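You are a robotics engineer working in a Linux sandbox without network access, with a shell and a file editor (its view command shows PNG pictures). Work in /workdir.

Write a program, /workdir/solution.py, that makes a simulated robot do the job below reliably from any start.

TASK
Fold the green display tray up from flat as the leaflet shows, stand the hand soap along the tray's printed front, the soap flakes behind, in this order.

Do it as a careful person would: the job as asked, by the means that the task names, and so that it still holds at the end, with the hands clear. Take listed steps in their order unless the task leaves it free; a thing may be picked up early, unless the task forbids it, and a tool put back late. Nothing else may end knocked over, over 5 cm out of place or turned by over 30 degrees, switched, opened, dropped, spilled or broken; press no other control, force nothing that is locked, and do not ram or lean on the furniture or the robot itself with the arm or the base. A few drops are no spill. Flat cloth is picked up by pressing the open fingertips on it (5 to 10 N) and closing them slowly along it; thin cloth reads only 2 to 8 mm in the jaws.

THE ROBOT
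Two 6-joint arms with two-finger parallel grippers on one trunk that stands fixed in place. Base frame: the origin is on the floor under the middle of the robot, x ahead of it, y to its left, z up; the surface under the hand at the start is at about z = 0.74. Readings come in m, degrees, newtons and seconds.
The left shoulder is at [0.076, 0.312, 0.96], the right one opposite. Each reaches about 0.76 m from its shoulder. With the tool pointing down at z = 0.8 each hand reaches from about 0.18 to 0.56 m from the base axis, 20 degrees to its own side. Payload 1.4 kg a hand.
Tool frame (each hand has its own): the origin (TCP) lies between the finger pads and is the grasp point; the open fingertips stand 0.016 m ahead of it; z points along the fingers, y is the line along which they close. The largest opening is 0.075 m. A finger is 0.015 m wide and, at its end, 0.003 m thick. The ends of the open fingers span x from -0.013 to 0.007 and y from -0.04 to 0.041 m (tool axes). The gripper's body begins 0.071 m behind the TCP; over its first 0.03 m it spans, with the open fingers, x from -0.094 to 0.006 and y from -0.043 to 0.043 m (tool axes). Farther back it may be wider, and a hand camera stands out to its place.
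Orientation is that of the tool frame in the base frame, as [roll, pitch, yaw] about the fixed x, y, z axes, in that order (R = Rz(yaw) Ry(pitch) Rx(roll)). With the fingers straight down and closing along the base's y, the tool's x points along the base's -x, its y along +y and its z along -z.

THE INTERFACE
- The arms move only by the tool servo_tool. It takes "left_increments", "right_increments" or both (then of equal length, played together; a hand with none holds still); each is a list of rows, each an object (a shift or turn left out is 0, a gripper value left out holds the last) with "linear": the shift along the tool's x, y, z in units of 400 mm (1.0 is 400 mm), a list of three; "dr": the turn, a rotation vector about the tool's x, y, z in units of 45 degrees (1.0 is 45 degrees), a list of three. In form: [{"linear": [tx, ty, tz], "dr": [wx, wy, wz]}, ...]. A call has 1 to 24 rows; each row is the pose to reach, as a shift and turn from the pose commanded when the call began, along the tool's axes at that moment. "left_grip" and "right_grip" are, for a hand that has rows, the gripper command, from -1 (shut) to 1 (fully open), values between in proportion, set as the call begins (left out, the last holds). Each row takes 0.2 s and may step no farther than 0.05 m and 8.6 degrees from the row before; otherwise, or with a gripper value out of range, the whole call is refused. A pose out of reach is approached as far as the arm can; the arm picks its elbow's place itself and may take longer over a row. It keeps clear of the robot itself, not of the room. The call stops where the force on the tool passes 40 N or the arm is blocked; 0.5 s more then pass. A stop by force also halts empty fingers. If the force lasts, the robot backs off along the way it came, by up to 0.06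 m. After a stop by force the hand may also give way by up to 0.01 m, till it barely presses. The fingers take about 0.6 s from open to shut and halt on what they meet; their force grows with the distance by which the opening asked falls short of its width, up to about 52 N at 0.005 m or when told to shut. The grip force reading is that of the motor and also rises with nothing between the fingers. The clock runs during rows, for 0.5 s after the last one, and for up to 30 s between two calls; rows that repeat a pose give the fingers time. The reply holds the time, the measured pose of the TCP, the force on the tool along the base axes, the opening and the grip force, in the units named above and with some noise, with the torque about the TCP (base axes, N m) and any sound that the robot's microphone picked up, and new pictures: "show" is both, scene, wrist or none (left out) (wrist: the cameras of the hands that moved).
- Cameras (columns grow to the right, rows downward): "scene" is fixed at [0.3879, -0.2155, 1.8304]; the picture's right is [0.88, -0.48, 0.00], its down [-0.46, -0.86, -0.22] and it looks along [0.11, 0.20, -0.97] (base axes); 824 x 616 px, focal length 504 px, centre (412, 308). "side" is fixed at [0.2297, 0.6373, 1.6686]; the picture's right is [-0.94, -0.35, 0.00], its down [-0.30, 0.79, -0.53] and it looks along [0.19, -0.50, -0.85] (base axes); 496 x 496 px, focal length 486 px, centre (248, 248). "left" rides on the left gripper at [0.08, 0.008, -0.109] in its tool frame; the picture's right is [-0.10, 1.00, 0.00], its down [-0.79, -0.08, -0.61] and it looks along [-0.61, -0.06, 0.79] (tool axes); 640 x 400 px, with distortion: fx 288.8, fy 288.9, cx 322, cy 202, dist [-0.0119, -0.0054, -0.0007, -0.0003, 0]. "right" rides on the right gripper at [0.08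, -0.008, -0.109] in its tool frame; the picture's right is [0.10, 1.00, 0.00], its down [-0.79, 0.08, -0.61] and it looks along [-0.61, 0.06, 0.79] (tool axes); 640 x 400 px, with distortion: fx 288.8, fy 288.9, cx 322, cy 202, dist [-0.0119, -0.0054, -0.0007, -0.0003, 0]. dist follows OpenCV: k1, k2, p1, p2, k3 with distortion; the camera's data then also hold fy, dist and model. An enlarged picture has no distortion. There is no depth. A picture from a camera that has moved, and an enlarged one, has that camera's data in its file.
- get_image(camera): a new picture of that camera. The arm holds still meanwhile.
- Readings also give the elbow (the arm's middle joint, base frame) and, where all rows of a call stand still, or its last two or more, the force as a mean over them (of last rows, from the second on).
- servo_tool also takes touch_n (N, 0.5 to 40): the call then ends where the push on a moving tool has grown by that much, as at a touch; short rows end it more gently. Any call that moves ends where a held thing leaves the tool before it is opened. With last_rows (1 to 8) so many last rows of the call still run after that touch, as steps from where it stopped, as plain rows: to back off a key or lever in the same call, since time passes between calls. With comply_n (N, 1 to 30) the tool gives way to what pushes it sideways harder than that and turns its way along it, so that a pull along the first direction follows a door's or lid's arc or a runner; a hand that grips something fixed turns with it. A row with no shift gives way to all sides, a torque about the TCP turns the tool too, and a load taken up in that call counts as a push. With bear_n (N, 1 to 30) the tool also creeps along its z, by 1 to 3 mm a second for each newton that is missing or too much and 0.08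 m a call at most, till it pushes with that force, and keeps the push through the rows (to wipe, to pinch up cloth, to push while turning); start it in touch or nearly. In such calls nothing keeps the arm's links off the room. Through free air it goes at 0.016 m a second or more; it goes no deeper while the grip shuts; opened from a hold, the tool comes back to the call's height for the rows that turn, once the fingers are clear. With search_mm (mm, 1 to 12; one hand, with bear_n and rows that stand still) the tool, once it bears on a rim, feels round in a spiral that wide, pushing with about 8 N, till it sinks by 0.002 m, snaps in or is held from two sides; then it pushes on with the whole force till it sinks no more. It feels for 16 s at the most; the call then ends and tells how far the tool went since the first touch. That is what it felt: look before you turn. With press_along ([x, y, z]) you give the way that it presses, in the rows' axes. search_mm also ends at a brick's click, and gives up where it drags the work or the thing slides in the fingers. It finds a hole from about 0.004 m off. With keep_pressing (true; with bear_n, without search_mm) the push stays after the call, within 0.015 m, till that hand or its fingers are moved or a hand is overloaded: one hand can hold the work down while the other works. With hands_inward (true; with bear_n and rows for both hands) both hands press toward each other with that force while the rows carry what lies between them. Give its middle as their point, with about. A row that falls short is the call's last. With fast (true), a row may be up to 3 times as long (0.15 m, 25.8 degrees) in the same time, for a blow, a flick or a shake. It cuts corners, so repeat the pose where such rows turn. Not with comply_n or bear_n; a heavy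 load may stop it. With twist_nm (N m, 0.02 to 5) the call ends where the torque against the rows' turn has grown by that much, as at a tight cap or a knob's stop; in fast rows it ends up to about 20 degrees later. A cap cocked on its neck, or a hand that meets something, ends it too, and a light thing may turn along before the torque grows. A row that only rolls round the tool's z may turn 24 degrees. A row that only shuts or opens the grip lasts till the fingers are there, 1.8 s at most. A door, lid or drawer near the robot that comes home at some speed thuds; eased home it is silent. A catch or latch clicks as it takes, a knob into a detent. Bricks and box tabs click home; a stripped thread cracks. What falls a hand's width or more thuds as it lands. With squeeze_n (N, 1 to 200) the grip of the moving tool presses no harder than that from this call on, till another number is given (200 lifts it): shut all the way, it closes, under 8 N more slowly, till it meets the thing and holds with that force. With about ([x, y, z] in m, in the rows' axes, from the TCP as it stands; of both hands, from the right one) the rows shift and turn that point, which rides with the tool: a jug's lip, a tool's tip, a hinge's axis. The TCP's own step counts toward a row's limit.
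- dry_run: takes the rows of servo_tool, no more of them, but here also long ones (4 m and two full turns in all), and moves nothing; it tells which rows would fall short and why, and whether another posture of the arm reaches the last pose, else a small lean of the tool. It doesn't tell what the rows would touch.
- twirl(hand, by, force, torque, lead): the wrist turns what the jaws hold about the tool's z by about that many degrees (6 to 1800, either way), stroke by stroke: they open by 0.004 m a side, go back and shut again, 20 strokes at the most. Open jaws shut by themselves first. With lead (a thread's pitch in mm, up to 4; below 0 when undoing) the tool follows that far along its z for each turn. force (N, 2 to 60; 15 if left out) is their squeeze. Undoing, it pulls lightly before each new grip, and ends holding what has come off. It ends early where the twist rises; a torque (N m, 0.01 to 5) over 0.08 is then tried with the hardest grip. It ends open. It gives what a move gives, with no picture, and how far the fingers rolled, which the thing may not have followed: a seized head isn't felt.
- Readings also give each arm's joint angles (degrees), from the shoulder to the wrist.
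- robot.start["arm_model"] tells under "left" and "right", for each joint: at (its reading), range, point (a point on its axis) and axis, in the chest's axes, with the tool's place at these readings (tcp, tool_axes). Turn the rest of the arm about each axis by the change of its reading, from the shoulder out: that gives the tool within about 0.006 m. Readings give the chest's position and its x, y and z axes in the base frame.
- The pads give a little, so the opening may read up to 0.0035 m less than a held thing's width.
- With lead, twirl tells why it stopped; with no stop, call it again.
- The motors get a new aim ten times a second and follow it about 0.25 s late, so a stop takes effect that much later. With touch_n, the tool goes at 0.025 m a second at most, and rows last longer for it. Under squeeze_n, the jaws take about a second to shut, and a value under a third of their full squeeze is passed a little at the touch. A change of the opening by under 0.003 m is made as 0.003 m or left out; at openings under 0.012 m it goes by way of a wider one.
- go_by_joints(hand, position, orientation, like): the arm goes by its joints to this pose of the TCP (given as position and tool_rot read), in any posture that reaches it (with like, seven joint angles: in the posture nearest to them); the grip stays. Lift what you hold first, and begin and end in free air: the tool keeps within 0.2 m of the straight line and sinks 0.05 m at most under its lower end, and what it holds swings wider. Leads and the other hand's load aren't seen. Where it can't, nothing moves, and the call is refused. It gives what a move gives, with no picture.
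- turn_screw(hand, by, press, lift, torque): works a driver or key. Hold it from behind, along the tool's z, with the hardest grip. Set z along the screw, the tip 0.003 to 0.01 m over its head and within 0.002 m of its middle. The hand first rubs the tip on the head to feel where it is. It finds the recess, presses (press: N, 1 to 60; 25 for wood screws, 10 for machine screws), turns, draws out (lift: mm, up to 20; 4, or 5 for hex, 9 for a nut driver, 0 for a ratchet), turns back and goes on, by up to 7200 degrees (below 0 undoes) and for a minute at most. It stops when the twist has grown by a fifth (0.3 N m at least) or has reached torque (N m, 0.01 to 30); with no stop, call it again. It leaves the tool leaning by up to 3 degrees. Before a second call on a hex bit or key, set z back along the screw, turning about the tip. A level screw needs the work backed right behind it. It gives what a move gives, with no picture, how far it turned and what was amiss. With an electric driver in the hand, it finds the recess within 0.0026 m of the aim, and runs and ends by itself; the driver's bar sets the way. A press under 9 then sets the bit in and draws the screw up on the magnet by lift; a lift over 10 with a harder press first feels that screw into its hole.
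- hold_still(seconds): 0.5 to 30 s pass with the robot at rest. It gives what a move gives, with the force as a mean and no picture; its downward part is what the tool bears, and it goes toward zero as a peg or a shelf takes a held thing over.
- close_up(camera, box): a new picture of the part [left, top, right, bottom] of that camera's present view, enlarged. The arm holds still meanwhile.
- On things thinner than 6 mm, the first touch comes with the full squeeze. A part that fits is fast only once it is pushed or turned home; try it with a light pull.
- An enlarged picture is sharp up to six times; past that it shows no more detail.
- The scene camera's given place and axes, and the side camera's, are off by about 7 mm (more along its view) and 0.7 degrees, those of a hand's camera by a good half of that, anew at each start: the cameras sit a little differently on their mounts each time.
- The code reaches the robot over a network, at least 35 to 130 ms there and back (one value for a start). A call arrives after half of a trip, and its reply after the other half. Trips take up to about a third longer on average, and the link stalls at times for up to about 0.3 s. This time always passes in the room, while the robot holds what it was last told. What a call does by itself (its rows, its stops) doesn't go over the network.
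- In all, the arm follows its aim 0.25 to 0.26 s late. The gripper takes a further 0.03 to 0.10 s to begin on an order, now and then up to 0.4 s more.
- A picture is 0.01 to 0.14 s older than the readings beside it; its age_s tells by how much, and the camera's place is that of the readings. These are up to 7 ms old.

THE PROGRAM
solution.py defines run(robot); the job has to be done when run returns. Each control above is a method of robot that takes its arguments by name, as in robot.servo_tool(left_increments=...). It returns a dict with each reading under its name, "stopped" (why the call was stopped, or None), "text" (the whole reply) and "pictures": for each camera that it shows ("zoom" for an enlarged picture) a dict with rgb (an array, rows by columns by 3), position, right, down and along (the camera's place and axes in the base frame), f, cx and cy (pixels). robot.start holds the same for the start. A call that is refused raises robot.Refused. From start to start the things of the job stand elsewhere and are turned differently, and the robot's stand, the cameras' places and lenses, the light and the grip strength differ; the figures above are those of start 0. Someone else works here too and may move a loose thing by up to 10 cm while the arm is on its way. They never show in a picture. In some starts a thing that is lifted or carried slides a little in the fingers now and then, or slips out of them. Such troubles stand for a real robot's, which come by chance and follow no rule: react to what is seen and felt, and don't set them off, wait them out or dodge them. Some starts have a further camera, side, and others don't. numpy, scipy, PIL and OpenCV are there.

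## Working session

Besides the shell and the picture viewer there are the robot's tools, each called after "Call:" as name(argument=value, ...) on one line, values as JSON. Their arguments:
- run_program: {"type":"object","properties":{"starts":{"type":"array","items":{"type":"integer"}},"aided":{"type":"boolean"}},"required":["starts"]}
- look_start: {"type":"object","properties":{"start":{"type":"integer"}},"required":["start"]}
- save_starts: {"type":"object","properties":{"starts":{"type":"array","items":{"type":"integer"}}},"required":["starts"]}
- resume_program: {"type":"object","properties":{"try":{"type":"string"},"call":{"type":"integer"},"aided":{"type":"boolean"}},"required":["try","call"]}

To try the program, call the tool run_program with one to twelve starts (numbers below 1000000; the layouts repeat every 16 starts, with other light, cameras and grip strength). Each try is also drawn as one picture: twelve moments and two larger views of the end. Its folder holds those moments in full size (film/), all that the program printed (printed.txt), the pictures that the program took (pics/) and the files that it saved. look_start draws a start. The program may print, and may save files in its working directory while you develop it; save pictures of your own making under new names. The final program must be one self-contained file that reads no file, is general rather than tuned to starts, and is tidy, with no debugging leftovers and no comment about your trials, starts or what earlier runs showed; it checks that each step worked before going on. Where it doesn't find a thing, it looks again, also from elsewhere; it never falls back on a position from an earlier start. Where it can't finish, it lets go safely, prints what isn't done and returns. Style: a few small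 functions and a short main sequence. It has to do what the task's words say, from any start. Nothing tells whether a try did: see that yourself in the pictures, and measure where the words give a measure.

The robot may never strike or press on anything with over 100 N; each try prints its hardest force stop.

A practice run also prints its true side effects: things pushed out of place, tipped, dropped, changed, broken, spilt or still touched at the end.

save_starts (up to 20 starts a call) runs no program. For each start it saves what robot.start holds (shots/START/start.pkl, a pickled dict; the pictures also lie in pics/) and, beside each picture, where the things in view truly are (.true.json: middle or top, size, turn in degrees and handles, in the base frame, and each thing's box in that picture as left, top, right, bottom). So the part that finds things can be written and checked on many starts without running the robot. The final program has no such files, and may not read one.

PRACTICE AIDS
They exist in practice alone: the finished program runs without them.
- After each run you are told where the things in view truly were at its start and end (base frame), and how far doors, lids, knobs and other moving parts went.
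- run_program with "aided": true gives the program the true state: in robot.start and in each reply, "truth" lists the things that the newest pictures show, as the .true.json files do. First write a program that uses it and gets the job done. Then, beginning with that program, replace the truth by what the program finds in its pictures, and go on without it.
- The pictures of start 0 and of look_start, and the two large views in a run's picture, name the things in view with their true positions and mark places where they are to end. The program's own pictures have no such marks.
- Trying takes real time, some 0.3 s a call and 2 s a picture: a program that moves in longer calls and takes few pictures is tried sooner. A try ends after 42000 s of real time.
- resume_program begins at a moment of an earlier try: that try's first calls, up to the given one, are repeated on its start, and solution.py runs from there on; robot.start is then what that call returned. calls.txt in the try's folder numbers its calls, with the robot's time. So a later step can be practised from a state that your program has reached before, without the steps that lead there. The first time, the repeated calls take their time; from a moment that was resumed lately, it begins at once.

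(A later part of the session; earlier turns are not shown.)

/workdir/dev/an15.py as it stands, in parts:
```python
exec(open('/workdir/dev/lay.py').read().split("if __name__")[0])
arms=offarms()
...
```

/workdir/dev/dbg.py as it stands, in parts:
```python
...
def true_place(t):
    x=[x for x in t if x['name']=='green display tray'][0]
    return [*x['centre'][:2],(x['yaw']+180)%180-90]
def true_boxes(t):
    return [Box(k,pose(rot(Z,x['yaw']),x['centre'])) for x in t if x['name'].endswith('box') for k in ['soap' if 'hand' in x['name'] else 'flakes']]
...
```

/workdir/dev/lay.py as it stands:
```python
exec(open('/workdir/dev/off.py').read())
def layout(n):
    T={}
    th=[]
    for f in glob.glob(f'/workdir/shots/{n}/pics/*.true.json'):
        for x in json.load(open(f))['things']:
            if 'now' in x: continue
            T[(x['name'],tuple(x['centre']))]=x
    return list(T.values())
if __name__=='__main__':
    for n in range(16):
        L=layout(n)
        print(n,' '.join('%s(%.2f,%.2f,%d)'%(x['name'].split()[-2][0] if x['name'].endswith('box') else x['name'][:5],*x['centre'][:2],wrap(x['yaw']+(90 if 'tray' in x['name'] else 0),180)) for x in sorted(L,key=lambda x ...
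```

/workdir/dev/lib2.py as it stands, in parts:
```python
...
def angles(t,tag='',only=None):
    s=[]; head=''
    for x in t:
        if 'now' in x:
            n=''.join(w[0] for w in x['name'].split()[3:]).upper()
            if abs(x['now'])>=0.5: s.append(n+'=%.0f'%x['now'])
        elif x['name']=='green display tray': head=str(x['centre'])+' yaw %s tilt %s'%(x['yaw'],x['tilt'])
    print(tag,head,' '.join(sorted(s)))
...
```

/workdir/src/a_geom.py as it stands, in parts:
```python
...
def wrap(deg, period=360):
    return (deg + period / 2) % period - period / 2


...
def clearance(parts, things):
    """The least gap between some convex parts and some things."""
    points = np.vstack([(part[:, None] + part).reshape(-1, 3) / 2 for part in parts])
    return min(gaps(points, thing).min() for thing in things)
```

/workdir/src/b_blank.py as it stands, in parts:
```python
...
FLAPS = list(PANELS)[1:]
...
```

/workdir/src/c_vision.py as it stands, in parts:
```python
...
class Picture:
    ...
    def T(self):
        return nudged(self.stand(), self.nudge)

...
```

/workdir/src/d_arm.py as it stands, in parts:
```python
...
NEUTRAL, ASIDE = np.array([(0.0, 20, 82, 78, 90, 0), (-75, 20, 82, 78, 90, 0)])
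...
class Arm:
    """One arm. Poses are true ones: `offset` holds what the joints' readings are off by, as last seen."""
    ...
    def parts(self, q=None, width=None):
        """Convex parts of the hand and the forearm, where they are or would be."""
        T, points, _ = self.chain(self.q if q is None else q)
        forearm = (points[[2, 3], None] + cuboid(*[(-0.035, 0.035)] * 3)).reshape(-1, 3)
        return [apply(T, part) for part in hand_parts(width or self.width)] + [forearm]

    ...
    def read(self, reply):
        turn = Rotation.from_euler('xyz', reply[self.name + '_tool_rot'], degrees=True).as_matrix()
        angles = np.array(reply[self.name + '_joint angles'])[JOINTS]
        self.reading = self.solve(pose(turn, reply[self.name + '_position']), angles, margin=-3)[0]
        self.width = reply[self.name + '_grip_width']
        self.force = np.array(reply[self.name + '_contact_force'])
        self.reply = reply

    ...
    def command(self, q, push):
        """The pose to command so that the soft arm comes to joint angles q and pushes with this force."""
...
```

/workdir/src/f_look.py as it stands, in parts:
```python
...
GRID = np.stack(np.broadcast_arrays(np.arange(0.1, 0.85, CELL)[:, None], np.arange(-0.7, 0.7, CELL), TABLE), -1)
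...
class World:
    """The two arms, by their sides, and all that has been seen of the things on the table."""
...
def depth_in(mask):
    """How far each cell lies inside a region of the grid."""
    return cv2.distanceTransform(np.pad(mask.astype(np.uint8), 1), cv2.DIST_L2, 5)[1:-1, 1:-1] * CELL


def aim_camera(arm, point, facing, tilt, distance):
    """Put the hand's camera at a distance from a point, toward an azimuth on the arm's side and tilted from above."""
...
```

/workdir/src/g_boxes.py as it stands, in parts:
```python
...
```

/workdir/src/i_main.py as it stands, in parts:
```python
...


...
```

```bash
        guess.angles += change * share
        search(guess, pictures, Unknowns((guess.place, (0.02, 0.02, 6)), (guess.angles, doubt)))
        unknowns = Unknowns((guess.place, (0.005, 0.005, 2)), (guess.angles, 2 + doubt / 2),
                            *[(picture.nudge, np.repeat([0.001, 0.2], 3)) for picture in pictures])
        guesses.append((fit([(picture, guess) for picture in pictures], unknowns, (8, 5, 3)) + 0.02 * share, guess))
        unknowns.slots = unknowns.slots[-6 * len(pictures):]
        for picture in pictures:
            picture.nudge[:] = 0
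    score, guess = max(guesses, key=lambda guess: guess[0])
    note('  tracked', [round(g[0], 2) for g in guesses])
    if score > 0.7:
        tray.place, tray.angles, tray.hoped = guess.place, guess.angles, {}
    return score > 0.7


def printed_share(tray, side, picture):
    """How much of a wall's outer face is not green, or NaN where the picture does not show that face."""
    wall = tray.T @ panel_poses(tray.angles)[1 + FLAPS.index(('wall', side))]
    if -unit(apply(inv(wall), picture.T[:3, 3]) - side * HALF_WIDTH * X)[2] < 0.2:
        return np.nan
    points = cuboid(side * (HALF_WIDTH + np.arange(0.009, 0.044, 0.001)), np.arange(-0.09, 0.09, 0.001), [-CARD / 2])
    green = picture.shows('tray', apply(wall, points))
    return 1 - np.nanmean(green) if np.isfinite(green).mean() > 0.7 else np.nan


def find_front(world):
    """Look at both long walls from outside: the printed one is the front."""
    world.looks += 1
    printed = {side: [] for side in SIGNS}
    for arm, side in itertools.product(world.arms.values(), SIGNS):
        outward = wrap(world.tray.place[2] + 90 - 90 * side) * arm.side
        if 0 < outward < 180:
            aim_camera(arm, world.tray.T[:3, 3], np.clip(outward, 75, 140) + 8 * (world.looks % 3 - 1), 50, 0.36)
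            printed[side].append(printed_share(world.tray, side, peek(world, arm, world.tray)))
    shares = {side: np.nanmax(printed[side] + [0]) for side in SIGNS}
    front = max(shares, key=shares.get)
    note('  print', printed)
    if shares[front] > 0.02 + 2 * shares[-front]:
        world.tray.front = front


# the boxes and the table

def seen_share(kind, points, pictures, radius=0):
    shown = np.array([picture.shows(kind, at) for picture in pictures for at in points])
    return np.nansum(shown, 0), np.isfinite(shown).sum(0)


def find_boxes(world, pictures):
    """Add the boxes that are missing: where their colour shows from all sides and their outline fits."""
    for kind, count in COUNTS.items():
        known = [box.corners() for box in world.boxes] + standing_parts(world)
        shown, seen = seen_share(kind, [GRID + SIZES[kind][2] * h * Z for h in (0.15, 0.6, 1)],
                                 [picture.without(known) for picture in pictures])
        likely, found = smooth(shown, 0.02) / (smooth(seen, 0.02) + 0.5), []
        while sum(box.kind == kind for box in world.boxes) < count and likely.max() > 0.6:
            spot = GRID.reshape(-1, 3)[likely.argmax()]
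            likely[np.linalg.norm(GRID - spot, axis=-1) < SIZES[kind][1] - 0.004] = 0
            found.append(Box(kind, standing(kind, *spot[:2], 0)))
            world.boxes.append(found[-1])
        for box in found * 2:
            fit_box(world, box, pictures)


def fit_box(world, box, pictures):
    start, guesses = box.T, []
    for turn in range(0, 180, 30):
        box.give_to(None, start @ pose(rot(Z, turn)))
        sightings = [sighting(world, picture, box) for picture in pictures]
        guesses.append((fit(sightings, Unknowns((box.shift, sliding(0.008, 15))), (10, 6, 4)), box.T))
    note('  box', box.kind, [round(g[0], 2) for g in guesses])
    box.give_to(None, max(guesses, key=lambda guess: guess[0])[1])


def sliding(distance, degrees):
    return distance, distance, 0, 0, 0, degrees


def still_there(world, box, pictures):
    top = apply(box.T, cuboid(*[np.linspace(-0.3, 0.3, 5)] * 2, [0.5]) * box.size)
    shown, seen = seen_share(box.kind, [top], [sighting(world, picture, box)[0] for picture in pictures])
    return shown.sum() >= 0.7 * seen.sum() - 5


def map_table(world, pictures):
    """Find how far each spot is from the table's edges and from the leaflet, and where its near edge runs."""
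    pictures = [picture.without(box.corners() for box in world.boxes) for picture in pictures]
    (plain, seen), (green, _) = (seen_share(kind, [GRID], pictures) for kind in ('table', 'tray'))
    for box in world.boxes:
        under = gaps(GRID, box) < 0.01
        plain[under] = seen[under] = 1
    plain = smooth(plain + green, 0.015) > 0.75 * smooth(seen, 0.015)
    outlines = cv2.findContours(plain.astype(np.uint8), cv2.RETR_EXTERNAL, cv2.CHAIN_APPROX_NONE)[0]
    table = cv2.fillPoly(np.zeros(plain.shape, np.uint8), [max(outlines, key=cv2.contourArea)], 1)
    world.room = depth_in(table)
    world.edge = GRID[np.argmax(table[:, np.abs(GRID[0, :, 1]) < 0.4].mean(1) > 0.7), 0, 0]


# keeping up

def explore(world):
    """Find the blank, the boxes and the table, and learn the robot's own errors."""
    pictures = overview(world)
    search_tray(world, pictures)
    fit([(pictures[0], world.tray)], Unknowns((world.tray.place, (0.01, 0.01, 3))), (10, 6, 3))
    pictures += calibrate(world, pictures[0])
    world.boxes = []
    find_boxes(world, pictures)
    map_table(world, pictures)


def survey(world):
    """With both hands clear, look the tray and the boxes over; what is not where it was is looked for everywhere."""
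    for _ in range(3):
        for arm in world.arms.values():
            arm.offset[:] = arm.usual_offset
            aim_camera(arm, world.tray.T[:3, 3], 100, 45, 0.42)
        pictures = [snap(arm) for arm in world.arms.values()]
        if track_tray(world, pictures):
            break
        search_tray(world, overview(world))
    else:
        raise Trouble('the tray cannot be made out')
    pictures.append(scene_picture(world))
    world.boxes = [box for box in world.boxes if still_there(world, box, pictures)]
    for _ in range(3):
        if len(world.boxes) < sum(COUNTS.values()):
            find_boxes(world, pictures + overview(world))


def peek(world, arm, *things):
    """Check from near by that things are where they were, and take up the small errors that show."""
    arm.offset[:] = arm.usual_offset
    picture, pairs = snap(arm), [(arm.offset, WOBBLE)]
    for thing in things:
        if thing is world.tray:
            pairs += [(thing.place, (0.003, 0.003, 1)), (thing.angles, 2)]
        else:
            pairs += [(thing.shift, (0.004, 0.002, 0.004, 2, 6, 2) if thing.holder is arm else sliding(0.008, 8))]
    unknowns = Unknowns(*pairs)
    share = fit([sighting(world, picture, thing) for thing in things], unknowns, (32, 16, 8, 5))
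    if share < 0.6:
        unknowns.set(0 * unknowns.x)
        world.boxes = [box for box in world.boxes if box not in things or box.holder is arm]
        raise Trouble(f'the {things[0].kind} is not where it was')
    return picture
E
cat > src/g_boxes.py <<'E'


# ---------------------------------------------------------------- moving boxes

SQUEEZE, GRIP_DEPTH = 18, 0.023
WEIGHTS = {'soap': 1.2, 'flakes': 2.2}
TRUNK = 0.15    # no part of a hand may come nearer to the robot than this x


def astride(hinge, way, x, z, lean=0.0, finger=0.0, pitch=0.0):
    """The tool closing across a hinge (x outward), leaning inward and pitched toward its camera.

    The point between the fingertips that is `finger` outward of their middle comes to lie at x and z.
    """
    R = rot(Y, -lean) @ rot(X, -way * pitch) @ np.c_[way * Y, way * X, -Z]
    return hinge @ pose(R, (x, 0, z) - R @ (0, way * finger, TIP))


def can_reach(arm, poses, things=(), width=OPEN):
    """Whether the arm reaches all these poses clear of the trunk, of the table and of these things."""
    for T in poses:
        q, miss = arm.posture(T)
        if miss > 0.001:
            return False
        fingers, hand = arm.parts(q, width)[:2], arm.parts(q)[2:5]
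        if (np.vstack(hand)[:, [0, 2]] < (TRUNK, TABLE + 0.02)).any():
            return False
        if things and (clearance(fingers, things) < 0.003 or clearance(hand, things) < 0.012):
            return False
    return True


class Grasp:
    """A way to take a box from above. One that leans across the jaws tilts the box as they shut."""

    def __init__(self, box, turn, pitch, lean):
        self.box, self.turn, self.pitch, self.lean = box, turn, pitch, lean
        self.width = box.size[1] if turn % 180 else box.size[0]
        self.cost = abs(pitch) + 6 * abs(lean) + 25 * (self.width > box.size[1])
        self.hold = astride(pose(rot(Z, turn)), 1, 0, box.size[2] / 2 - GRIP_DEPTH, 0, 0, pitch)

    def at(self, back=0.0):
        x, z = self.lean / 8000 - back * sind(self.lean), back * cosd(self.lean) - abs(self.lean) / 10000
        frame = self.box.T @ pose(rot(Z, self.turn))
        return astride(frame, 1, x, self.box.size[2] / 2 - GRIP_DEPTH + z, self.lean, 0, self.pitch)


def grasps(world, box):
    """The arms and grasps that can take a box where it stands, the nearer arm and the most upright grasps first."""
    choices = itertools.product((90, -90, 0, 180), (0, 15, 30, 45, 55, -15, -30), (0, 8, -8, 20, -20, 27, -27, 33, -33))
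    choices = sorted((Grasp(box, *choice) for choice in choices), key=lambda grasp: grasp.cost)
    for side in sorted(SIGNS, key=lambda side: -side * box.T[1, 3]):
        arm = world.arms[side]
        for grasp in choices:
            if grasp.width < OPEN - 0.01 and can_reach(arm, [grasp.at(), grasp.at(0.05)], world.things_but(box)):
                yield arm, grasp


def rise_needed(parts, things):
    """By how much some parts have to be lifted to be well clear of the table and of these things."""
    for rise in np.arange(-0.15, 0.2, 0.005):
        if np.vstack(parts)[:, 2].min() + rise > TABLE + 0.02 and clearance([p + rise * Z for p in parts], things) > 0.02:
            break
    return rise


def hover(world, box, goal):
    """A box's pose above a goal, clear of what stands round it."""
    corners = apply(goal @ inv(box.T), box.corners())
    return raised(goal, rise_needed([corners], world.things_but(box)))


def can_put(world, arm, grasp, goal):
    poses = [T @ grasp.hold for T in (goal, hover(world, grasp.box, goal))]
    return can_reach(arm, poses, world.things_but(grasp.box), grasp.width + 0.014)


def take(world, arm, grasp):
    box = grasp.box
    arm.other.travel(ASIDE)
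    arm.go(grasp.at(0.055), grip=OPEN)
    peek(world, arm, box)
    arm.settle(grasp.at(0.035))
    arm.glide(grasp.at(), pace=(0.008, 6))
    if np.linalg.norm(arm.lag) > 0.008:
        raise Trouble('the fingers did not get round a box')
    arm.glide(hold=5, grip=0, squeeze_n=SQUEEZE)
    note('  grip', grasp.turn, grasp.pitch, grasp.lean, arm.width)
    if abs(arm.width - grasp.width) > 0.005:
        raise Trouble('a box was not gripped squarely')
    box.give_to(arm, arm.T @ inv(grasp.hold))
    arm.load = WEIGHTS[box.kind]


def carry(world, arm, box, goal):
    """Take the held box to above a goal, no higher than the things on the way ask for."""
    things, T = world.things_but(box), hover(world, box, goal) @ inv(box.local)
    start, end = arm.aim + arm.offset, arm.posture(T, lever=0.05)[0]
    way, heights = [start + (end - start) * s for s in np.linspace(0, 1, 15)], []
    for q in way:
        tool = arm.chain(q)[0]
        parts = arm.parts(q)[:5] + [apply(tool @ inv(arm.T), box.corners())]
        heights.append(tool[2, 3] - TABLE + rise_needed(parts, things))
    heights = [max(heights[max(k - 1, 0):k + 2]) for k in range(len(way))]
    arm.swing(*arm.lifted(start, heights[0])[1:], *[arm.lifted(q, h)[-1] for q, h in zip(way, heights)], end)


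def steer(arm, box, goal, **options):
    """Move the held box to a pose."""
    if arm.width < box.size[1] - 0.008:
        raise Trouble('a box slipped from the fingers')
    arm.glide(goal @ inv(box.local), **options)


def release(arm, box, holder):
    box.give_to(holder)
    arm.load, T = 0, arm.target
    arm.glide(hold=2, grip=min(arm.width + 0.016, OPEN), squeeze_n=200)
    arm.swing(*arm.lifted(arm.aim + arm.offset, T[2, 3] - TABLE + 0.055)[1:])


def set_down(world, arm, box, goal):
    """Stand the held box on the table."""
    carry(world, arm, box, goal)
    peek(world, arm, box)
    steer(arm, box, raised(goal, -0.002), pace=(0.005, 4))
    release(arm, box, None)
    box.give_to(None, goal)


def free_spots(world, arm, box, free):
    """Poses on the open table for a box, with its long side toward the arm, the handiest first."""
    radius = np.linalg.norm(box.size[:2]) / 2
    outward = GRID[..., :2] - arm.points[0, :2]
    reach = np.linalg.norm(outward, axis=-1)
    space = np.min([gaps(GRID, other) for other in world.things_but(box)], 0)
    spare = np.minimum.reduce([world.room - 0.012, free, space - 0.03]) - radius
    cost = (np.linalg.norm(GRID - box.T[:3, 3], axis=-1) / 3 + 3 * np.maximum(np.abs(reach - 0.35) - 0.1, 0)
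            - 2 * np.minimum(spare, 0.02) + 10 * (spare < 0))
    for _ in range(6):
        k = np.unravel_index(cost.argmin(), cost.shape)
        if spare[k] >= 0:
            yield standing(box.kind, *GRID[k][:2], np.degrees(np.arctan2(*outward[k][::-1])))
        cost[np.linalg.norm(GRID - GRID[k], axis=-1) < 0.04] += 1


def move_aside(world, box, free):
    """Stand a box where it is out of the way and easy to take again."""
    for arm, grasp in itertools.islice(grasps(world, box), 12):
        for spot, turn in itertools.product(free_spots(world, arm, box, free), (0, 180)):
            if can_put(world, arm, grasp, spot @ pose(rot(Z, turn))):
                note('  aside', box.kind, box.T[:2, 3], spot[:2, 3])
                take(world, arm, grasp)
                return set_down(world, arm, box, spot @ pose(rot(Z, turn)))
    raise Trouble(f'there is no way to move the {box.kind} aside')


# ---------------------------------------------------------------- filling the tray

SHELF = {'soap': [(0.0325, -0.067), (0.0325, 0), (0.0325, 0.067)], 'flakes': [(-0.03, 0.051), (-0.03, -0.051)]}


def berth(tray, kind, k, inset=0.0):
    """Where a box belongs: the soap along the front, the flakes behind."""
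    x, y = SHELF[kind][k] - inset * np.sign(SHELF[kind][k])
    return tray.T @ pose(rot(Z, 90), (x * tray.front, y, CARD + SIZES[kind][2] / 2))


def in_berth(world, kind, k):
    """The box that stands in a berth, if there is one."""
    goal = berth(world.tray, kind, k)
    for box in world.boxes:
        if box.kind == kind and apart(box.T, goal)[0] < 0.012 and abs(wrap(yaw_of(box.T) - yaw_of(goal), 180)) < 10:
            return box


def stand_in_tray(world, kind, k):
    """Put the nearest free box of a kind into a berth; one that cannot go there in one move is brought nearer."""
    tray, placed = world.tray, [in_berth(world, kind, j) for j in range(COUNTS[kind])]
    boxes = [box for box in world.boxes if box.kind == kind and box not in placed]
    if not boxes:
        raise Trouble(f'no more {kind} can be found')
    box = min(boxes, key=lambda box: apart(box.T, tray.T)[0])
    for (arm, grasp), turn in itertools.product(itertools.islice(grasps(world, box), 12), (0, 180)):
        if abs(grasp.lean) < 10 and can_put(world, arm, grasp, berth(tray, kind, k) @ pose(rot(Z, turn))):
            take(world, arm, grasp)
            return lower_in(world, arm, box, lambda inset: berth(tray, kind, k, inset) @ pose(rot(Z, turn)))
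    move_aside(world, box, depth_in(gaps(GRID, tray) > 0.05))


def lower_in(world, arm, box, goal):
    """Lower the held box well clear of the walls, then slide it up to them."""
    carry(world, arm, box, goal(0.004))
    peek(world, arm, world.tray, box)
    steer(arm, box, hover(world, box, goal(0.004)))
    arm.settle()
    steer(arm, box, raised(goal(0.004), WALL + 0.007), pace=(0.008, 4))
    peek(world, arm, world.tray, box)
    for height in (WALL + 0.005, WALL - 0.015, 0.004):
        steer(arm, box, raised(goal(0.004), height), pace=(0.006, 4))
        note('  lag', (arm.lag * 1000).round(1))
        if arm.lag[2] > 0.008:
            raise Trouble('a box caught on the way into the tray')
        arm.settle()
    steer(arm, box, raised(goal(0), 0.002))
    steer(arm, box, raised(goal(0), -0.003), pace=(0.003, 4))
    release(arm, box, world.tray)
    box.give_to(world.tray, goal(0))
    peek(world, arm, box, world.tray)
E
cat > src/h_fold.py <<'E'


# ---------------------------------------------------------------- making room

def wall_place(world):
    """Where the long walls are raised: aslant, so that one hand can lean far to both sides."""
    x = max(0.37, world.edge + 0.11)
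    return np.array([x, 0, np.copysign(30 + 250 * (x - 0.37), world.tray.place[2])])


def end_place(world):
    return np.array([max(0.38, world.edge + 0.085), 0, 0])


def free_of_work(world, route):
    """How far each spot of the table is from where the tray goes along a route and the hands work on it."""
    tray, taken = world.tray, np.zeros(GRID.shape[:2], np.uint8)
    outline = apply(inv(tray.T), tray.corners()) * (1.15, 1.08, 1)
    places = [tray.place] + route
    areas = [np.vstack([apply(on_table(*(a + (b - a) * s)), outline) for s in (k / 4, k / 4 + 0.25)])
             for a, b in zip(places, places[1:]) for k in range(4)]
    areas += [apply(on_table(*place), cuboid((-0.19, 0.19), (-0.2, 0.2), [0])) for place in route]
    areas += [apply(on_table(*route[-1]), cuboid((-0.12, 0.13), (-0.45, 0.45), [0]))]
    for area in areas:
        cv2.fillConvexPoly(taken, cv2.convexHull(np.c_[cells(area)[::-1]].astype(np.int32)), 1)
    return depth_in(1 - taken)


def ready(world, *route):
    """Whether the tray stands at the first of some places with room for the work at all; else do a part of that."""
    free = free_of_work(world, list(route))
    in_the_way = [box for box in world.boxes if free[cells(box.corners())].min() == 0]
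    if in_the_way:
        move_aside(world, min(in_the_way, key=lambda box: box.T[0, 3]), free - 0.01)
    elif (np.abs(world.tray.place - route[0]) > (0.025, 0.04, 8)).any():
        drag(world, route[0])
    else:
        return True


def approach(world, arm, T, height=CLEAR, **options):
    arm.go(T, height, **options)
    peek(world, arm, world.tray)


def pin(arm, T, force):
    arm.settle(raised(T, 0.015), 0.002)
    arm.glide(T, (T, -force * Z), pace=(0.005, 6))


def unpin(arm, height):
    T = arm.target
    arm.glide((T, 0), (raised(T, height), 0))


def drag(world, goal):
    """Press two fingertips on the tray's floor and slide it to a goal."""
    tray, sides = world.tray, sorted(SIGNS, key=lambda side: -side * (world.tray.place[2] + goal[2]))
    for pitch, side in itertools.product((0, 10, 20), sides):
        arm, touch = world.arms[side], astride(pose(rot(Z, 90), (-0.02, 0.04 * side, 0)), 1, 0, CARD, 0, 0, pitch)
        if can_reach(arm, [tray.T @ touch, raised(tray.T @ touch, 0.08), on_table(*goal) @ touch]):
            break
    else:
        raise Trouble('the tray is out of reach')
    arm.other.travel(ASIDE)
    approach(world, arm, raised(tray.T @ touch, 0.08))
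    pin(arm, tray.T @ touch, 12)
    pull = (on_table(*goal) - tray.T)[:3, 3]
    arm.glide(on_table(*goal) @ touch, push=-12 * Z + 4 * pull / max(np.linalg.norm(pull), 0.02), pace=(0.01, 4))
    tray.place = goal.copy()
    unpin(arm, 0.06)


# ---------------------------------------------------------------- the long walls

def stroke(arm, hinge, way, span, top):
    """Pin the card with one fingertip, catch the flap's edge with the other and rock the hand to bend the crease."""
    inset = OPEN - span - 0.007

    def at(lean, width=OPEN, lift=0.0):
        return astride(hinge, way, -inset, lift, lean, -width / 2)

    arm.settle(at(-2, lift=0.012), 0.002)
    arm.contact = np.array([0, -way * 0.018, TIP])
    arm.glide(at(-2), (at(-2), -17 * Z), pace=(0.004, 6))
    arm.glide(at(-2, span + inset - 0.003), hold=3, grip=span + inset - 0.003, squeeze_n=22)
    arm.glide(at(0, arm.width), at(4, arm.width), at(top, arm.width - 0.003), pace=(0.02, 2), grip=0.04, squeeze_n=11)
    arm.robot.hold_still(seconds=5)
    arm.glide(at(8), push=-14 * Z, pace=(0.02, 4), grip=OPEN, squeeze_n=200)
    arm.glide((at(-2), -3 * Z), (at(-2, lift=0.012), 0))
    arm.contact = TIP * Z


def most_lean(arm, at, limit):
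    """The largest lean, up to a limit of either sign, for which the arm reaches at(lean) clear of the trunk."""
    leans = np.linspace(limit, 0, 11)
    return next((lean for lean in leans if arm.posture(at(lean))[1] < 0.001 and apply(at(lean), -0.185 * Z)[0] > 0.195), 0)


def grip_wall(arm, hinge, way, angle, lean):
    """Slip a finger under a wall that has begun to rise and shut the hand on its faces; tells at what radius."""
    edge = WALL * np.array([cosd(angle), sind(angle)])
    depth = min(0.018, edge[1] / cosd(lean))
    x, z = edge + depth * np.array([sind(lean), -cosd(lean)])
    near = min(0.03, depth * cosd(angle - lean) / sind(angle - lean) + 0.008)
    under = astride(hinge, way, x + 0.012, z, lean, 0.025)
    arm.glide(under @ pose(p=-(depth + 0.012) * Z), grip=0.05)
    arm.settle(within=0.002)
    arm.glide(under, pace=(0.008, 6))
    arm.glide(astride(hinge, way, x + 0.002, z, lean, near / 2), grip=near, hold=2)
    arm.glide(hold=4, grip=0, squeeze_n=45)
    if not 0.001 < arm.width < 0.005:
        raise Trouble('a wall was not gripped')
    return WALL - depth


def raise_wall(world, side):
    """Bend a long wall up till a finger fits under it; then pinch it and roll it well past upright."""
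    tray, place = world.tray, wall_place(world)
    if not ready(world, place, end_place(world)):
        return
    arm, angle = world.arms[np.sign(place[2])], tray['wall', side]
    way, frame = arm.side * side, pose(np.c_[side * X, side * Y, Z], (side * HALF_WIDTH, 0.06 * arm.side, CARD))
    out = most_lean(arm, lambda lean: astride(tray.T @ frame, way, 0.065, 0.03, lean, 0.025), -20)
    arm.other.travel(ASIDE)
    approach(world, arm, astride(tray.T @ frame, way, 0.02, 0.075), grip=OPEN)
    if angle - out < 40:
        top = most_lean(arm, lambda lean: astride(tray.T @ frame, way, -0.016, 0, lean, -0.03), min(45, 16 + 2 * angle))
        tray.hoped = {('wall', side): angle + 9}
        return stroke(arm, tray.T @ frame, way, WALL, top)
    tray.hoped, out = {('wall', side): 84}, max(out, min(0, angle - 55))
    radius = grip_wall(arm, tray.T @ frame, way, angle, out)

    def at(lean):
        return astride(tray.T @ frame, way, -radius * sind(lean), radius * cosd(lean), lean)

    arm.glide(at(out), push=-4 * Z, hold=3)
    tray.place = place
    top = most_lean(arm, at, 50 if angle < 65 else 55)
    arm.glide(at(out), push=-2 * Z)
    arm.glide(*map(at, np.linspace(out, top, 9)), push=-9 * Z, pace=(0.01, 7))
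    arm.robot.hold_still(seconds=15)
    arm.glide(*map(at, np.linspace(top, -3, 9)), push=-3 * Z)
    arm.glide(arm.T, push=0, grip=0.05, squeeze_n=200, hold=2)
    arm.glide(arm.target @ pose(p=-0.04 * Z))


# ---------------------------------------------------------------- the ears and the ends

def end_frame(tray, end, across, along=HALF_LENGTH, z=0.0):
    return tray.T @ pose(np.c_[end * Y, -end * X, Z], (across, end * along, z))


def hold_floor(world, end, back):
    """Pin the floor with the other hand's shut fingers, `back` from the middle and leaning away from an end."""
    def at(z):
        return astride(end_frame(world.tray, end, -0.02, -back), end, 0, z, 25)

    arm = world.arms[-end]
    arm.other.travel(ASIDE)
    approach(world, arm, at(0.09), grip=0)
    pin(arm, at(CARD), 18)
    return arm


def fold_ear(world, arm, side, end):
    """Sweep an ear inward with one finger and pinch it flat against its wall."""
    tray = world.tray

    def at(x, y, z=0.026, width=0.045):
        hinge = tray.T @ pose(np.c_[side * X, side * Y, Z], (side * HALF_WIDTH, end * y, 0))
        return astride(hinge, side * end, WALL * cosd(tray['wall', side]) + x, z, 0, -width / 2, 38)

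    approach(world, arm, at(0.022, 0.15, 0.075), 0.1, grip=0.045)
    arm.settle(at(0.022, 0.15, 0.065), 0.003)
    out, tray.hoped['ear', side, end] = WALL * cosd(tray['wall', side]), 88
    arm.glide(at(0.022, 0.15), at(-0.012, 0.15), at(-0.027, 0.132), at(-0.03, 0.105), at(-0.024, 0.072), pace=(0.01, 6))
    arm.glide(at(-out, 0.072, width=0), hold=5, grip=0, squeeze_n=25)
    note('  ear', arm.width)
    pinched = arm.width
    arm.glide(at(-out - 0.068, 0.072, width=0.068), grip=0.068, squeeze_n=200, pace=(0.012, 6))
    arm.glide(raised(arm.target, 0.05))
    if pinched < 0.005:
        raise Trouble('an ear was missed')


def fold_ears(world, end):
    if ready(world, end_place(world)):
        holder = hold_floor(world, end, 0.045)
        for side in SIGNS[::-1]:
            if world.tray['ear', side, end] < EAR_IN:
                fold_ear(world, holder.other, side, end)
        unpin(holder, 0.07)


def close_end(world, end):
    """Crease an end flap till a finger fits under it; then roll it over the ears and lock it."""
    tray, arm = world.tray, world.arms[end]
    if not ready(world, end_place(world)):
        return
    if tray['outer', end] + tray['top', end] + tray['inner', end] < 13:
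        arm.other.travel(ASIDE)
        approach(world, arm, astride(end_frame(tray, end, -0.003, TOP_HINGE), end, 0.02, 0.075), grip=OPEN)
        tray.hoped = {('inner', end): tray['inner', end] + 10}
        return stroke(arm, end_frame(tray, end, -0.003, TOP_HINGE, CARD), end, FLAP_END - TOP_HINGE, 27)
    holder = hold_floor(world, end, 0.01)
    approach(world, arm, finger_at(tray, end, 128, 50, 44, 0)[0], 0.08, grip=0)
    tray.hoped = {('outer', end): 90, ('top', end): 85, ('inner', end): 95}
    roll_end(arm, tray, end)
    lock_end(holder, tray, end)


def finger_at(tray, end, x, z, lean, across=28, push=(0, 0)):
    """A shut hand leaning outward, at millimetres from an end's lower crease, and its push."""
    hinge = end_frame(tray, end, across / 1000)
    return astride(hinge, end, x / 1000, z / 1000, -lean), hinge[:3, :3] @ (push[0], 0, push[1])


def roll_end(arm, tray, end):
    """Plough under an end flap, carry it up and over, and stay pressing on its top."""
    def through(*points, pace):
        arm.glide(*[finger_at(tray, end, *point) for point in points], pace=(pace, 6))

    arm.settle(finger_at(tray, end, 128, 30, 44, 0)[0], 0.002)
    through((125, 4, 44, 0), (103, 4, 44, 0), pace=0.008)
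    through((96, 25, 44, 0), (76, 52, 46, 10), (41, 71, 54, 20), (3, 76, 65, 28, (-2, 0)), pace=0.01)
    through((-8, 68, 72, 28, (-5, -2)), (-13, 62, 72, 28, (-5, -6)), (-13, 58, 72, 28, (-4, -16)), pace=0.005)


def lock_end(arm, tray, end):
    """While the other hand presses on its top, pinch the inner wall toward the outer till the tabs click home."""
    hinge, presser = end_frame(tray, end, -0.02), arm.other

    def at(x, z, width, down=0, lean=0):
        return astride(hinge, end, x / 1000, z / 1000, lean, width / 2000, 35), -down * Z

    def press(force):
        presser.glide(push=hinge[:3, :3] @ (-3, 0, -force))

    unpin(arm, 0.07)
    arm.glide(at(-25, 95, 45, lean=10), at(10, 80, 45), pace=(0.015, 6), grip=0.045)
    arm.settle(within=0.002)
    arm.glide(at(10, 40, 45, 2), at(8, 22, 45, 3), pace=(0.008, 6))
    arm.clicks = presser.clicks = 0
    press(10)
    for x, z, width in ((4, 14, 28), (2, 12, 18)):
        arm.glide(at(x, z, width, 2), grip=width / 1000, pace=(0.004, 6), hold=2)
    press(16)
    for width in (15, 12, 0):
        arm.glide(at(1.5, 12, max(width, 9), 1), grip=width / 1000, hold=3)
    note('  lock', arm.width, arm.clicks + presser.clicks)
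    presser.glide(finger_at(tray, end, -13, 62, 72), finger_at(tray, end, 0, 90, 60))
    arm.glide(at(10, 14, 30), grip=0.03, hold=2)
    arm.glide(at(10, 80, 30))
E
cat > src/i_main.py <<'E'


# ---------------------------------------------------------------- the job

WALL_UP, EAR_IN = 78, 65
TRIES = 14


def wall_is_up(world, side):
    return world.tray['wall', side] > WALL_UP


def front_is_known(world):
    return world.tray.front


def ears_are_in(world, end):
    return all(world.tray['ear', side, end] > EAR_IN for side in SIGNS)


def end_is_closed(world, end):
    return world.tray['outer', end] > 80 and world.tray['top', end] + world.tray['inner', end] > 155


JOB = [('raise the near wall', wall_is_up, raise_wall, -1),
       ('raise the far wall', wall_is_up, raise_wall, 1),
       ('find the printed front', front_is_known, find_front),
       ('fold the left ears in', ears_are_in, fold_ears, 1),
       ('fold the right ears in', ears_are_in, fold_ears, -1),
       ('roll the left end over', end_is_closed, close_end, 1),
       ('roll the right end over', end_is_closed, close_end, -1)]
JOB += [(f'stand {kind} box {k + 1} in the tray', in_berth, stand_in_tray, kind, k)
        for kind, count in COUNTS.items() for k in range(count)]


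def let_go(world):
    """Stand a box that is still held on the table, open both hands and lift them off the work."""
    for arm in world.arms.values():
        arm.contact = TIP * Z
        for box in [box for box in world.boxes if box.holder is arm]:
            spot = next(free_spots(world, arm, box, depth_in(gaps(GRID, world.tray) > 0.05)), None)
            if arm.width > box.size[1] - 0.008 and spot is not None:
                flip = 180 * (abs(wrap(yaw_of(spot) - yaw_of(box.T))) > 90)
                set_down(world, arm, box, spot @ pose(rot(Z, flip)))
            else:
                world.boxes.remove(box)
        arm.load = 0
        arm.swing(arm.q, grip=min(arm.width + 0.02, OPEN), squeeze_n=200, hold=2)
        arm.swing(*arm.lifted(arm.q, 0.12))


def attempt(world, step, *arguments):
    """Carry out a step; tells whether it went without trouble."""
    try:
        step(world, *arguments)
        return True
    except (Trouble, world.robot.Refused) as trouble:
        print('Trouble:', trouble)
        if step is not let_go:
            any(attempt(world, let_go) for _ in range(3))
        return False


def next_step(world):
    return next((entry for entry in JOB if not entry[1](world, *entry[3:])), None)


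def work(world):
    """Look the work over and do the first thing that is not done, until all is or one thing will not go."""
    tries = dict.fromkeys(JOB, 0)
    while any(attempt(world, survey) for _ in range(2)) and (entry := next_step(world)) and tries[entry] < TRIES:
        tries[entry] += 1
        note('==', entry[0])
        attempt(world, *entry[2:])


def run(robot):
    world = World(robot)
    for arm in world.arms.values():
        arm.get_in_step()
    if any(attempt(world, explore) for _ in range(4)):
        work(world)
    undone = JOB[JOB.index(next_step(world)):] if next_step(world) else []
    print('Not done: ' + '; '.join(entry[0] for entry in undone) if undone else 'The tray is folded and filled.')
E
cat >> dev/dbg.py <<'E'
class Counted:
    def __init__(s,robot,n=0): s.__dict__.update(r=robot,n=n,start=robot.start,Refused=robot.Refused,truth={},last=None)
    def __getattr__(s,name):
        f=getattr(s.r,name)
        def call(**k):
            s.n+=1; r=f(**k)
            if name=='get_image' and r.get('truth'):
                s.last=tr(r)
                for x in s.last:
                    if not x['name'].endswith('box'): s.truth[x['name']]=x
            return r
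        return call
def flapname(n,front):
    w=n.split()[3:]; s={'front':front,'back':-front}; e={'left':-front,'right':front}
    if w[0] in s: return ('wall',s[w[0]])
    if w[-1]=='ear': return ('ear',s[w[1]],e[w[0]])
    return ({'outer':'outer','wall':'top','inner':'inner'}[w[1]],e[w[0]])
def short(f): return f[0][0].upper()+''.join('+' if k>0 else '-' for k in f[1:])
def true_tray(world):
    t=world.robot.truth; x=t.get('green display tray')
    if not x: return None
    y=x['yaw']+90; ref=world.tray.place[2]; T=Tray([*x['centre'][:2],ref+wrap(y-ref,180)]); T.front=-1 if abs(wrap(y-ref))<90 else 1
    for x in t.values():
        if 'now' in x: T.angles[FLAPS.index(flapname(x['name'],T.front))]=x['now']
    return T
def state(world):
    t,T=world.tray,true_tray(world); s='%.3f,%.3f,%.0f'%tuple(t.place)
    if T: s+=' err %.0f,%.0f,%.1f'%tuple((t.place-T.place)*(1000,1000,1))
    for f in FLAPS:
        if abs(t[f])>=3 or T and abs(T[f])>=3: s+=' %s%.0f'%(short(f),t[f])+('/%.0f'%T[f] if T else '')
    return s
def save(world,tag):
    st=dict(n=world.robot.n,world={k:v for k,v in world.__dict__.items() if k!='robot'})
    robots=[a.__dict__.pop('robot') for a in world.arms.values()]; rep=[a.__dict__.pop('reply') for a in world.arms.values()]
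    pickle.dump(st,open(tag+'.pkl','wb'))
    for a,r,q in zip(world.arms.values(),robots,rep): a.robot,a.reply=r,q
class Un(pickle.Unpickler):
    def find_class(s,m,n): return globals()[n] if n in('Arm','Tray','Box') else super().find_class(m,n)
def restore(robot,path):
    st=Un(open('/workdir/runs/'+path+'.pkl','rb')).load(); w=World.__new__(World); w.__dict__.update(st['world']); w.robot=Counted(robot,st['n'])
    for a in w.arms.values(): a.robot=w.robot
    return w
import sys,types
_m=sys.modules['solmod']=types.ModuleType('solmod')
for _c in (Arm,Tray,Box): _c.__module__='solmod'; setattr(_m,_c.__name__,_c)
_survey,_peek,_fit,_run,_explore,_steer=survey,peek,fit,run,explore,steer
T0=time.time()
def survey(world):
    save(world,'pre%d'%world.robot.n); n=world.robot.n
    _survey(world); B=true_boxes(world.robot.last or [])
    print('[%d] %ds'%(n,time.time()-T0),state(world),*[b.kind[0]+str(box_error(b,B)) for b in world.boxes if B and b.holder])
def explore(world):
    _explore(world); print('edge %.3f'%world.edge,*[b.kind[0]+str(b.T[:2,3].round(2)) for b in world.boxes]); world.robot.n
def fit(*a):
    global SHARE
    SHARE=_fit(*a); return SHARE
def peek(world,arm,*things):
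    n=world.robot.n+1; p0=world.tray.place.copy(); b0=[t.shift.copy() for t in things if t.kind!='tray']
    try: return _peek(world,arm,*things)
    finally:
        d=(apply(arm.T,TIP*Z)-apply(arm.chain(arm.reading+arm.usual_offset)[0],TIP*Z))*1000
        print('  peek',n,arm.name[0],'%.2f'%SHARE,'tip',d.round(1),'tray',((world.tray.place-p0)*(1000,1000,1)).round(1),*[((t.shift-b)*np.repeat([1000,1],3)).round(1) for t,b in zip([t for t in things if t.kind!='tray'],b0)])
RESUME=None
def run(robot):
    if RESUME: return work(restore(robot,RESUME))
    _run(Counted(robot))
E
cat > mk.sh <<'E'
#!/bin/bash
cd /workdir; cat src/*.py dev/dbg.py > solution.py; for l in "$@"; do if [ -f "$l" ]; then cat "$l"; else echo "$l"; fi >> solution.py; done; python3 -c "exec(open('solution.py').read())"
E
./mk.sh && wc -l src/*
```

```text
   99 src/a_geom.py
   74 src/b_blank.py
  182 src/c_vision.py
  235 src/d_arm.py
  112 src/e_tray.py
  288 src/f_look.py
  209 src/g_boxes.py
  254 src/h_fold.py
   84 src/i_main.py
 1537 total
```

```bash
cd /workdir && cat > dev/mock2.py <<'E'
exec(open('/workdir/dev/lay.py').read().split("if __name__")[0])
EDGES={0:(.33,.68,-.66),1:(.135,.72,-.67),2:(.17,.64,-.7),3:(.23,.6,-.78),4:(.24,.63,-.75),5:(.32,.73,-.63),6:(.21,.72,-.68),7:(.19,.63,-.75),8:(.23,.75,-.65),9:(.2,.75,-.62),10:(.18,.75,-.62),11:(.25,.75,-.65),12:(.18,.6,-.78),13:(.29,.64,-.7),14:(.22,.65,-.72),15:(.28,.65,-.72)}
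LOG=[]; W=None; CUR=['']
def play(self,steps,hold=1,grip=None,**o):
    if grip is not None: self.width=max(grip,0.002) if not (o.get('squeeze_n')==SQUEEZE) else GW[0]
    if o.get('squeeze_n')==25: self.width=0.008
    for q,p in steps:
        self.command(q,p); self.reading=self.aim
        P=self.parts(); loose=[b for b in W.boxes if b.holder is not self and not(b is GW[1])]
        if loose:
            c=clearance(P,loose)
            if c<0.012 and 'stand' not in CUR[0] or c<0.002: HITS.setdefault(CUR[0],[]).append(round(c,3))
        x=np.vstack(P[2:5]); x=x[np.abs(x[:,1])<0.47]
        if len(x) and x[:,0].min()<0.14: HITS.setdefault('trunk '+CUR[0],[]).append(round(x[:,0].min(),3))
Arm.play=play; GW=[0,None]
_take=take
def take(world,arm,grasp): GW[:]=grasp.width,grasp.box; LOG.append('%s%s(%d,%d,%d)'%(grasp.box.kind[0],arm.name[0].upper(),grasp.turn,grasp.pitch,grasp.lean)); _take(world,arm,grasp)
def peek(*a): pass
def note(*a):
    if a[0]=='==': CUR[0]=a[1]
    if a[0]=='  aside': LOG.append('%s>%s'%(a[2].round(2),a[3].round(2)))
def survey(world):
    t=world.tray; CUR[0]='survey'
    for f,v in t.hoped.items(): t.angles[FLAPS.index(f)]=v
    t.hoped={}
    for arm in world.arms.values(): aim_camera(arm,t.T[:3,3],100,45,0.42)
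    GW[1]=None
def find_front(world): world.tray.front=FRONT
JOB[2]=JOB[2][:2]+(find_front,)
class Rb(Fake):
    Refused=ZeroDivisionError
    def hold_still(s,**k): pass
for n in map(int,sys.argv[1:]):
    t0=time.time(); L=layout(n); W=World(Rb(n)); HITS={}; LOG.clear()
    for a in W.arms.values(): a.reading=a.aim=ASIDE.copy()
    W.tray.place[:]=true_place(L); W.boxes=true_boxes(L); e,l,r=EDGES[n]
    x=[x for x in L if 'tray' in x['name']][0]; FRONT=-1 if abs(wrap(x['yaw']+90))<90 else 1
    W.edge=e; W.room=depth_in((GRID[...,0]>e)&(GRID[...,1]<l)&(GRID[...,1]>r)&~((GRID[...,0]>e+0.42)&(np.abs(GRID[...,1])<0.3)))
    work(W); s=next_step(W)
    print(n,'front',FRONT,'OK' if not s else 'FAIL '+s[0],'%ds'%(time.time()-t0),*LOG,{k:float(min(v)) for k,v in HITS.items()},flush=True)
E
(timeout 550 python3 dev/mock2.py 0 1 2 3 4 5 6 7 > /tmp/m1.txt 2>&1 & timeout 550 python3 dev/mock2.py 8 9 10 11 12 13 14 15 > /tmp/m2.txt 2>&1; wait); cat /tmp/m1.txt /tmp/m2.txt | uniq -c | cut -c1-700
```

```text
      1 0 front -1 OK 8s [ 0.41 -0.28]>[ 0.42 -0.53] fR(90,0,0) [0.46 0.45]>[0.45 0.52] sL(90,0,0) [0.48 0.3 ]>[0.39 0.61] sL(90,0,0) [0.68 0.29]>[0.51 0.29] sL(90,45,0) sL(90,15,0) sL(90,0,0) sL(90,0,0) fR(-90,30,0) fR(90,30,0) {}
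      1 1 front -1 OK 8s [ 0.22 -0.22]>[ 0.23 -0.53] fR(90,-15,-8) [0.24 0.42]>[0.26 0.52] sL(-90,0,0) [0.33 0.28]>[0.39 0.52] sL(90,0,0) [ 0.42 -0.24]>[ 0.42 -0.53] fR(90,0,0) [0.53 0.37]>[0.33 0.63] sL(-90,15,0) sL(90,15,0) sL(-90,0,0) sL(-90,0,0) fR(90,30,0) fR(90,-15,0) {'trunk raise the near wall': 0.124}
      1 2 front -1 OK 6s [0.27 0.35]>[0.26 0.52] sL(-90,0,0) [ 0.31 -0.49]>[ 0.32 -0.53] fR(90,0,0) [0.37 0.27]>[0.39 0.52] sL(90,0,0) [ 0.43 -0.39]>[ 0.46 -0.52] fR(90,0,0) sL(90,15,0) sL(90,0,0) sL(-90,0,0) fR(90,30,0) fR(90,15,0) {'trunk raise the near wall': 0.138}
      1 3 front 1 OK 7s [0.33 0.13]>[0.33 0.52] sL(-90,0,0) [ 0.33 -0.47]>[ 0.34 -0.53] fR(90,0,0) [0.41 0.24]>[0.46 0.52] sL(-90,0,0) [0.5  0.32]>[0.57 0.31] sL(90,15,0) sL(90,15,0) sL(-90,15,0) sL(-90,0,0) fR(-90,30,0) fR(90,15,0) {'trunk raise the near wall': 0.138}
      1 4 front -1 OK 7s [0.28 0.13]>[0.31 0.52] sL(90,0,0) [0.3  0.24]>[0.45 0.52] sL(90,0,0) [ 0.36 -0.47]>[ 0.35 -0.53] fR(90,0,0) [ 0.48 -0.44]>[ 0.49 -0.51] fR(90,15,0) [0.48 0.29]>[0.57 0.3 ] sL(90,15,0) sL(90,15,0) sL(90,0,0) sL(90,0,0) fR(90,30,0) fR(90,15,0) {'trunk raise the near wall': 0.138, 'roll the right end over': 0.011}
      1 5 front -1 OK 13s [ 0.45 -0.26]>[ 0.44 -0.53] fR(90,0,0) [0.62 0.28]>[0.44 0.52] sL(90,30,0) [0.67 0.39]>[0.51 0.37] sL(0,45,0) sL(-90,15,0) sL(90,15,0) sL(90,0,0) [ 0.7 -0.2]>[ 0.51 -0.23] fR(90,0,-33) fR(90,30,0) fR(90,30,0) {}
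      1 6 front 1 OK 8s [ 0.31 -0.31]>[ 0.31 -0.53] fR(-90,0,0) [0.35 0.31]>[0.35 0.52] sL(90,0,0) [0.4  0.41]>[0.46 0.51] sL(-90,0,0) [ 0.44 -0.34]>[ 0.45 -0.52] fR(90,0,0) [0.6  0.11]>[0.5  0.21] sL(-90,55,0) sL(-90,15,0) sL(-90,15,0) sL(90,0,0) fR(90,15,0) fR(-90,15,0) {'trunk raise the near wall': 0.138}
      1 7 front 1 OK 7s [0.29 0.23]>[0.3  0.52] sL(90,0,0) [ 0.33 -0.37]>[ 0.34 -0.53] fR(90,0,0) [0.39 0.28]>[0.43 0.52] sL(90,0,0) [0.54 0.24]>[0.57 0.33] sL(90,15,0) [ 0.55 -0.31]>[ 0.26 -0.63] fR(-90,0,0) sL(90,15,0) sL(90,15,0) sL(90,0,0) fR(90,15,0) fR(-90,15,0) {'trunk raise the near wall': 0.138}
      1 8 front 1 OK 6s [ 0.32 -0.26]>[ 0.32 -0.53] fR(90,0,0) [0.33 0.37]>[0.33 0.52] sL(90,0,0) [0.34 0.17]>[0.46 0.52] sL(90,0,0) [0.49 0.28]>[0.3  0.64] sL(90,0,0) [ 0.5  -0.41]>[ 0.46 -0.51] fR(90,0,0) sL(90,15,0) sL(90,15,0) sL(90,0,0) fR(90,15,0) fR(90,15,0) {'trunk raise the near wall': 0.138}
      1 9 front -1 FAIL stand flakes box 1 in the tray 14s [0.3  0.45]>[0.3  0.52] sL(90,0,0) [ 0.42 -0.27]>[ 0.42 -0.53] fR(90,0,0) [0.44 0.37]>[0.44 0.52] sL(-90,0,0) [ 0.53 -0.17]>[ 0.27 -0.52] fR(-90,15,0) [0.54 0.3 ]>[0.38 0.62] sL(90,15,0) sL(-90,15,0) sL(90,0,0) sL(90,0,0) [ 0.27 -0.52]>[ 0.29 -0.46] fR(-90,0,0) [ 0.29 -0.46]>[ 0.29 -0.46] fR(-90,0,0) [ 0.29 -0.46]>[ 0.29 -0.46] fR(-90,0,0) [ 0.29 -0.46]>[ 0.29 -0.46] fR(-90,0,0) [ 0.29 -0.46]>[ 0.29 -0.46] fR(-90,0,0) [ 0.29 -0.46]>[ 0.29 -0.46] fR(-90,0,0) [ 0.29 -0.46]>[ 0.29 -0.46] fR(-90,0,0) [ 0.29 -0.46]>[ 0.29 -0.46] fR(-90,0,0) [ 0.29 -0.46]>[ 0.29 -0.46] fR(-90,0,0) [ 0.29 -0.46]>[ 0.29 -0.46] fR(-90,0,0) [ 0.29 -0.46]>[ 0.2
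      1 10 front 1 OK 7s [0.26 0.31]>[0.26 0.52] sL(90,0,0) [ 0.33 -0.32]>[ 0.34 -0.53] fR(-90,0,0) [0.41 0.23]>[0.39 0.55] sL(-90,0,0) [0.45 0.44]>[0.31 0.63] sL(90,0,0) [ 0.56 -0.04]>[ 0.47 -0.51] fR(90,30,0) sL(180,15,0) sL(-90,15,0) sL(90,0,0) fR(90,15,0) fR(-90,15,0) {'trunk raise the near wall': 0.138}
      1 11 front 1 OK 8s [ 0.34 -0.39]>[ 0.35 -0.53] fR(90,0,0) [0.42 0.41]>[0.42 0.52] sL(-90,0,0) [ 0.49 -0.37]>[ 0.48 -0.51] fR(-90,15,0) [0.54 0.29]>[0.34 0.61] sL(90,0,0) [0.64 0.24]>[0.51 0.25] sL(-90,30,0) sL(-90,15,0) sL(-90,15,0) sL(90,0,0) fR(-90,15,0) fR(90,15,0) {'trunk raise the near wall': 0.138, 'roll the right end over': 0.011}
      1 12 front 1 OK 7s [0.42 0.28]>[0.43 0.52] sL(90,0,0) [ 0.54 -0.37]>[ 0.33 -0.54] fR(90,15,0) [0.55 0.21]>[0.3  0.52] sL(90,15,0) [0.56 0.12]>[0.57 0.34] sL(90,30,0) sL(90,15,0) sL(90,15,0) sL(90,0,0) fR(90,15,0) fR(90,15,0) {'raise the near wall': 0.01, 'trunk raise the near wall': 0.138, 'roll the right end over': 0.01}
      1 13 front -1 OK 12s [ 0.39 -0.25]>[ 0.39 -0.53] fR(-90,0,0) [0.4  0.35]>[0.4  0.52] sL(90,0,0) [0.52 0.29]>[0.51 0.51] sL(-90,15,0) [0.63 0.32]>[0.51 0.32] sL(90,30,0) sL(90,15,0) sL(90,0,0) sL(-90,15,0) [ 0.71 -0.39]>[ 0.51 -0.36] fR(90,0,-33) fR(90,30,0) fR(-90,15,0) {}
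      1 14 front -1 OK 7s [0.28 0.32]>[0.29 0.52] sL(90,0,0) [0.41 0.31]>[0.43 0.52] sL(-90,0,0) [ 0.42 -0.35]>[ 0.42 -0.53] fR(90,0,0) [ 0.51 -0.21]>[ 0.31 -0.62] fR(90,0,0) [0.57 0.06]>[0.36 0.6 ] sL(90,0,8) sL(-90,15,0) sL(90,0,0) sL(90,0,0) fR(90,30,0) fR(90,15,0) {'trunk raise the near wall': 0.138}
      1 15 front -1 OK 10s [ 0.4  -0.23]>[ 0.4  -0.53] fR(90,0,0) [0.41 0.36]>[0.41 0.52] sL(90,0,0) [ 0.57 -0.24]>[ 0.35 -0.63] fR(90,30,0) sL(90,15,0) [0.72 0.38]>[0.51 0.37] sL(0,45,8) sL(-90,0,0) sL(90,0,0) fR(90,30,0) fR(90,15,0) {}
```

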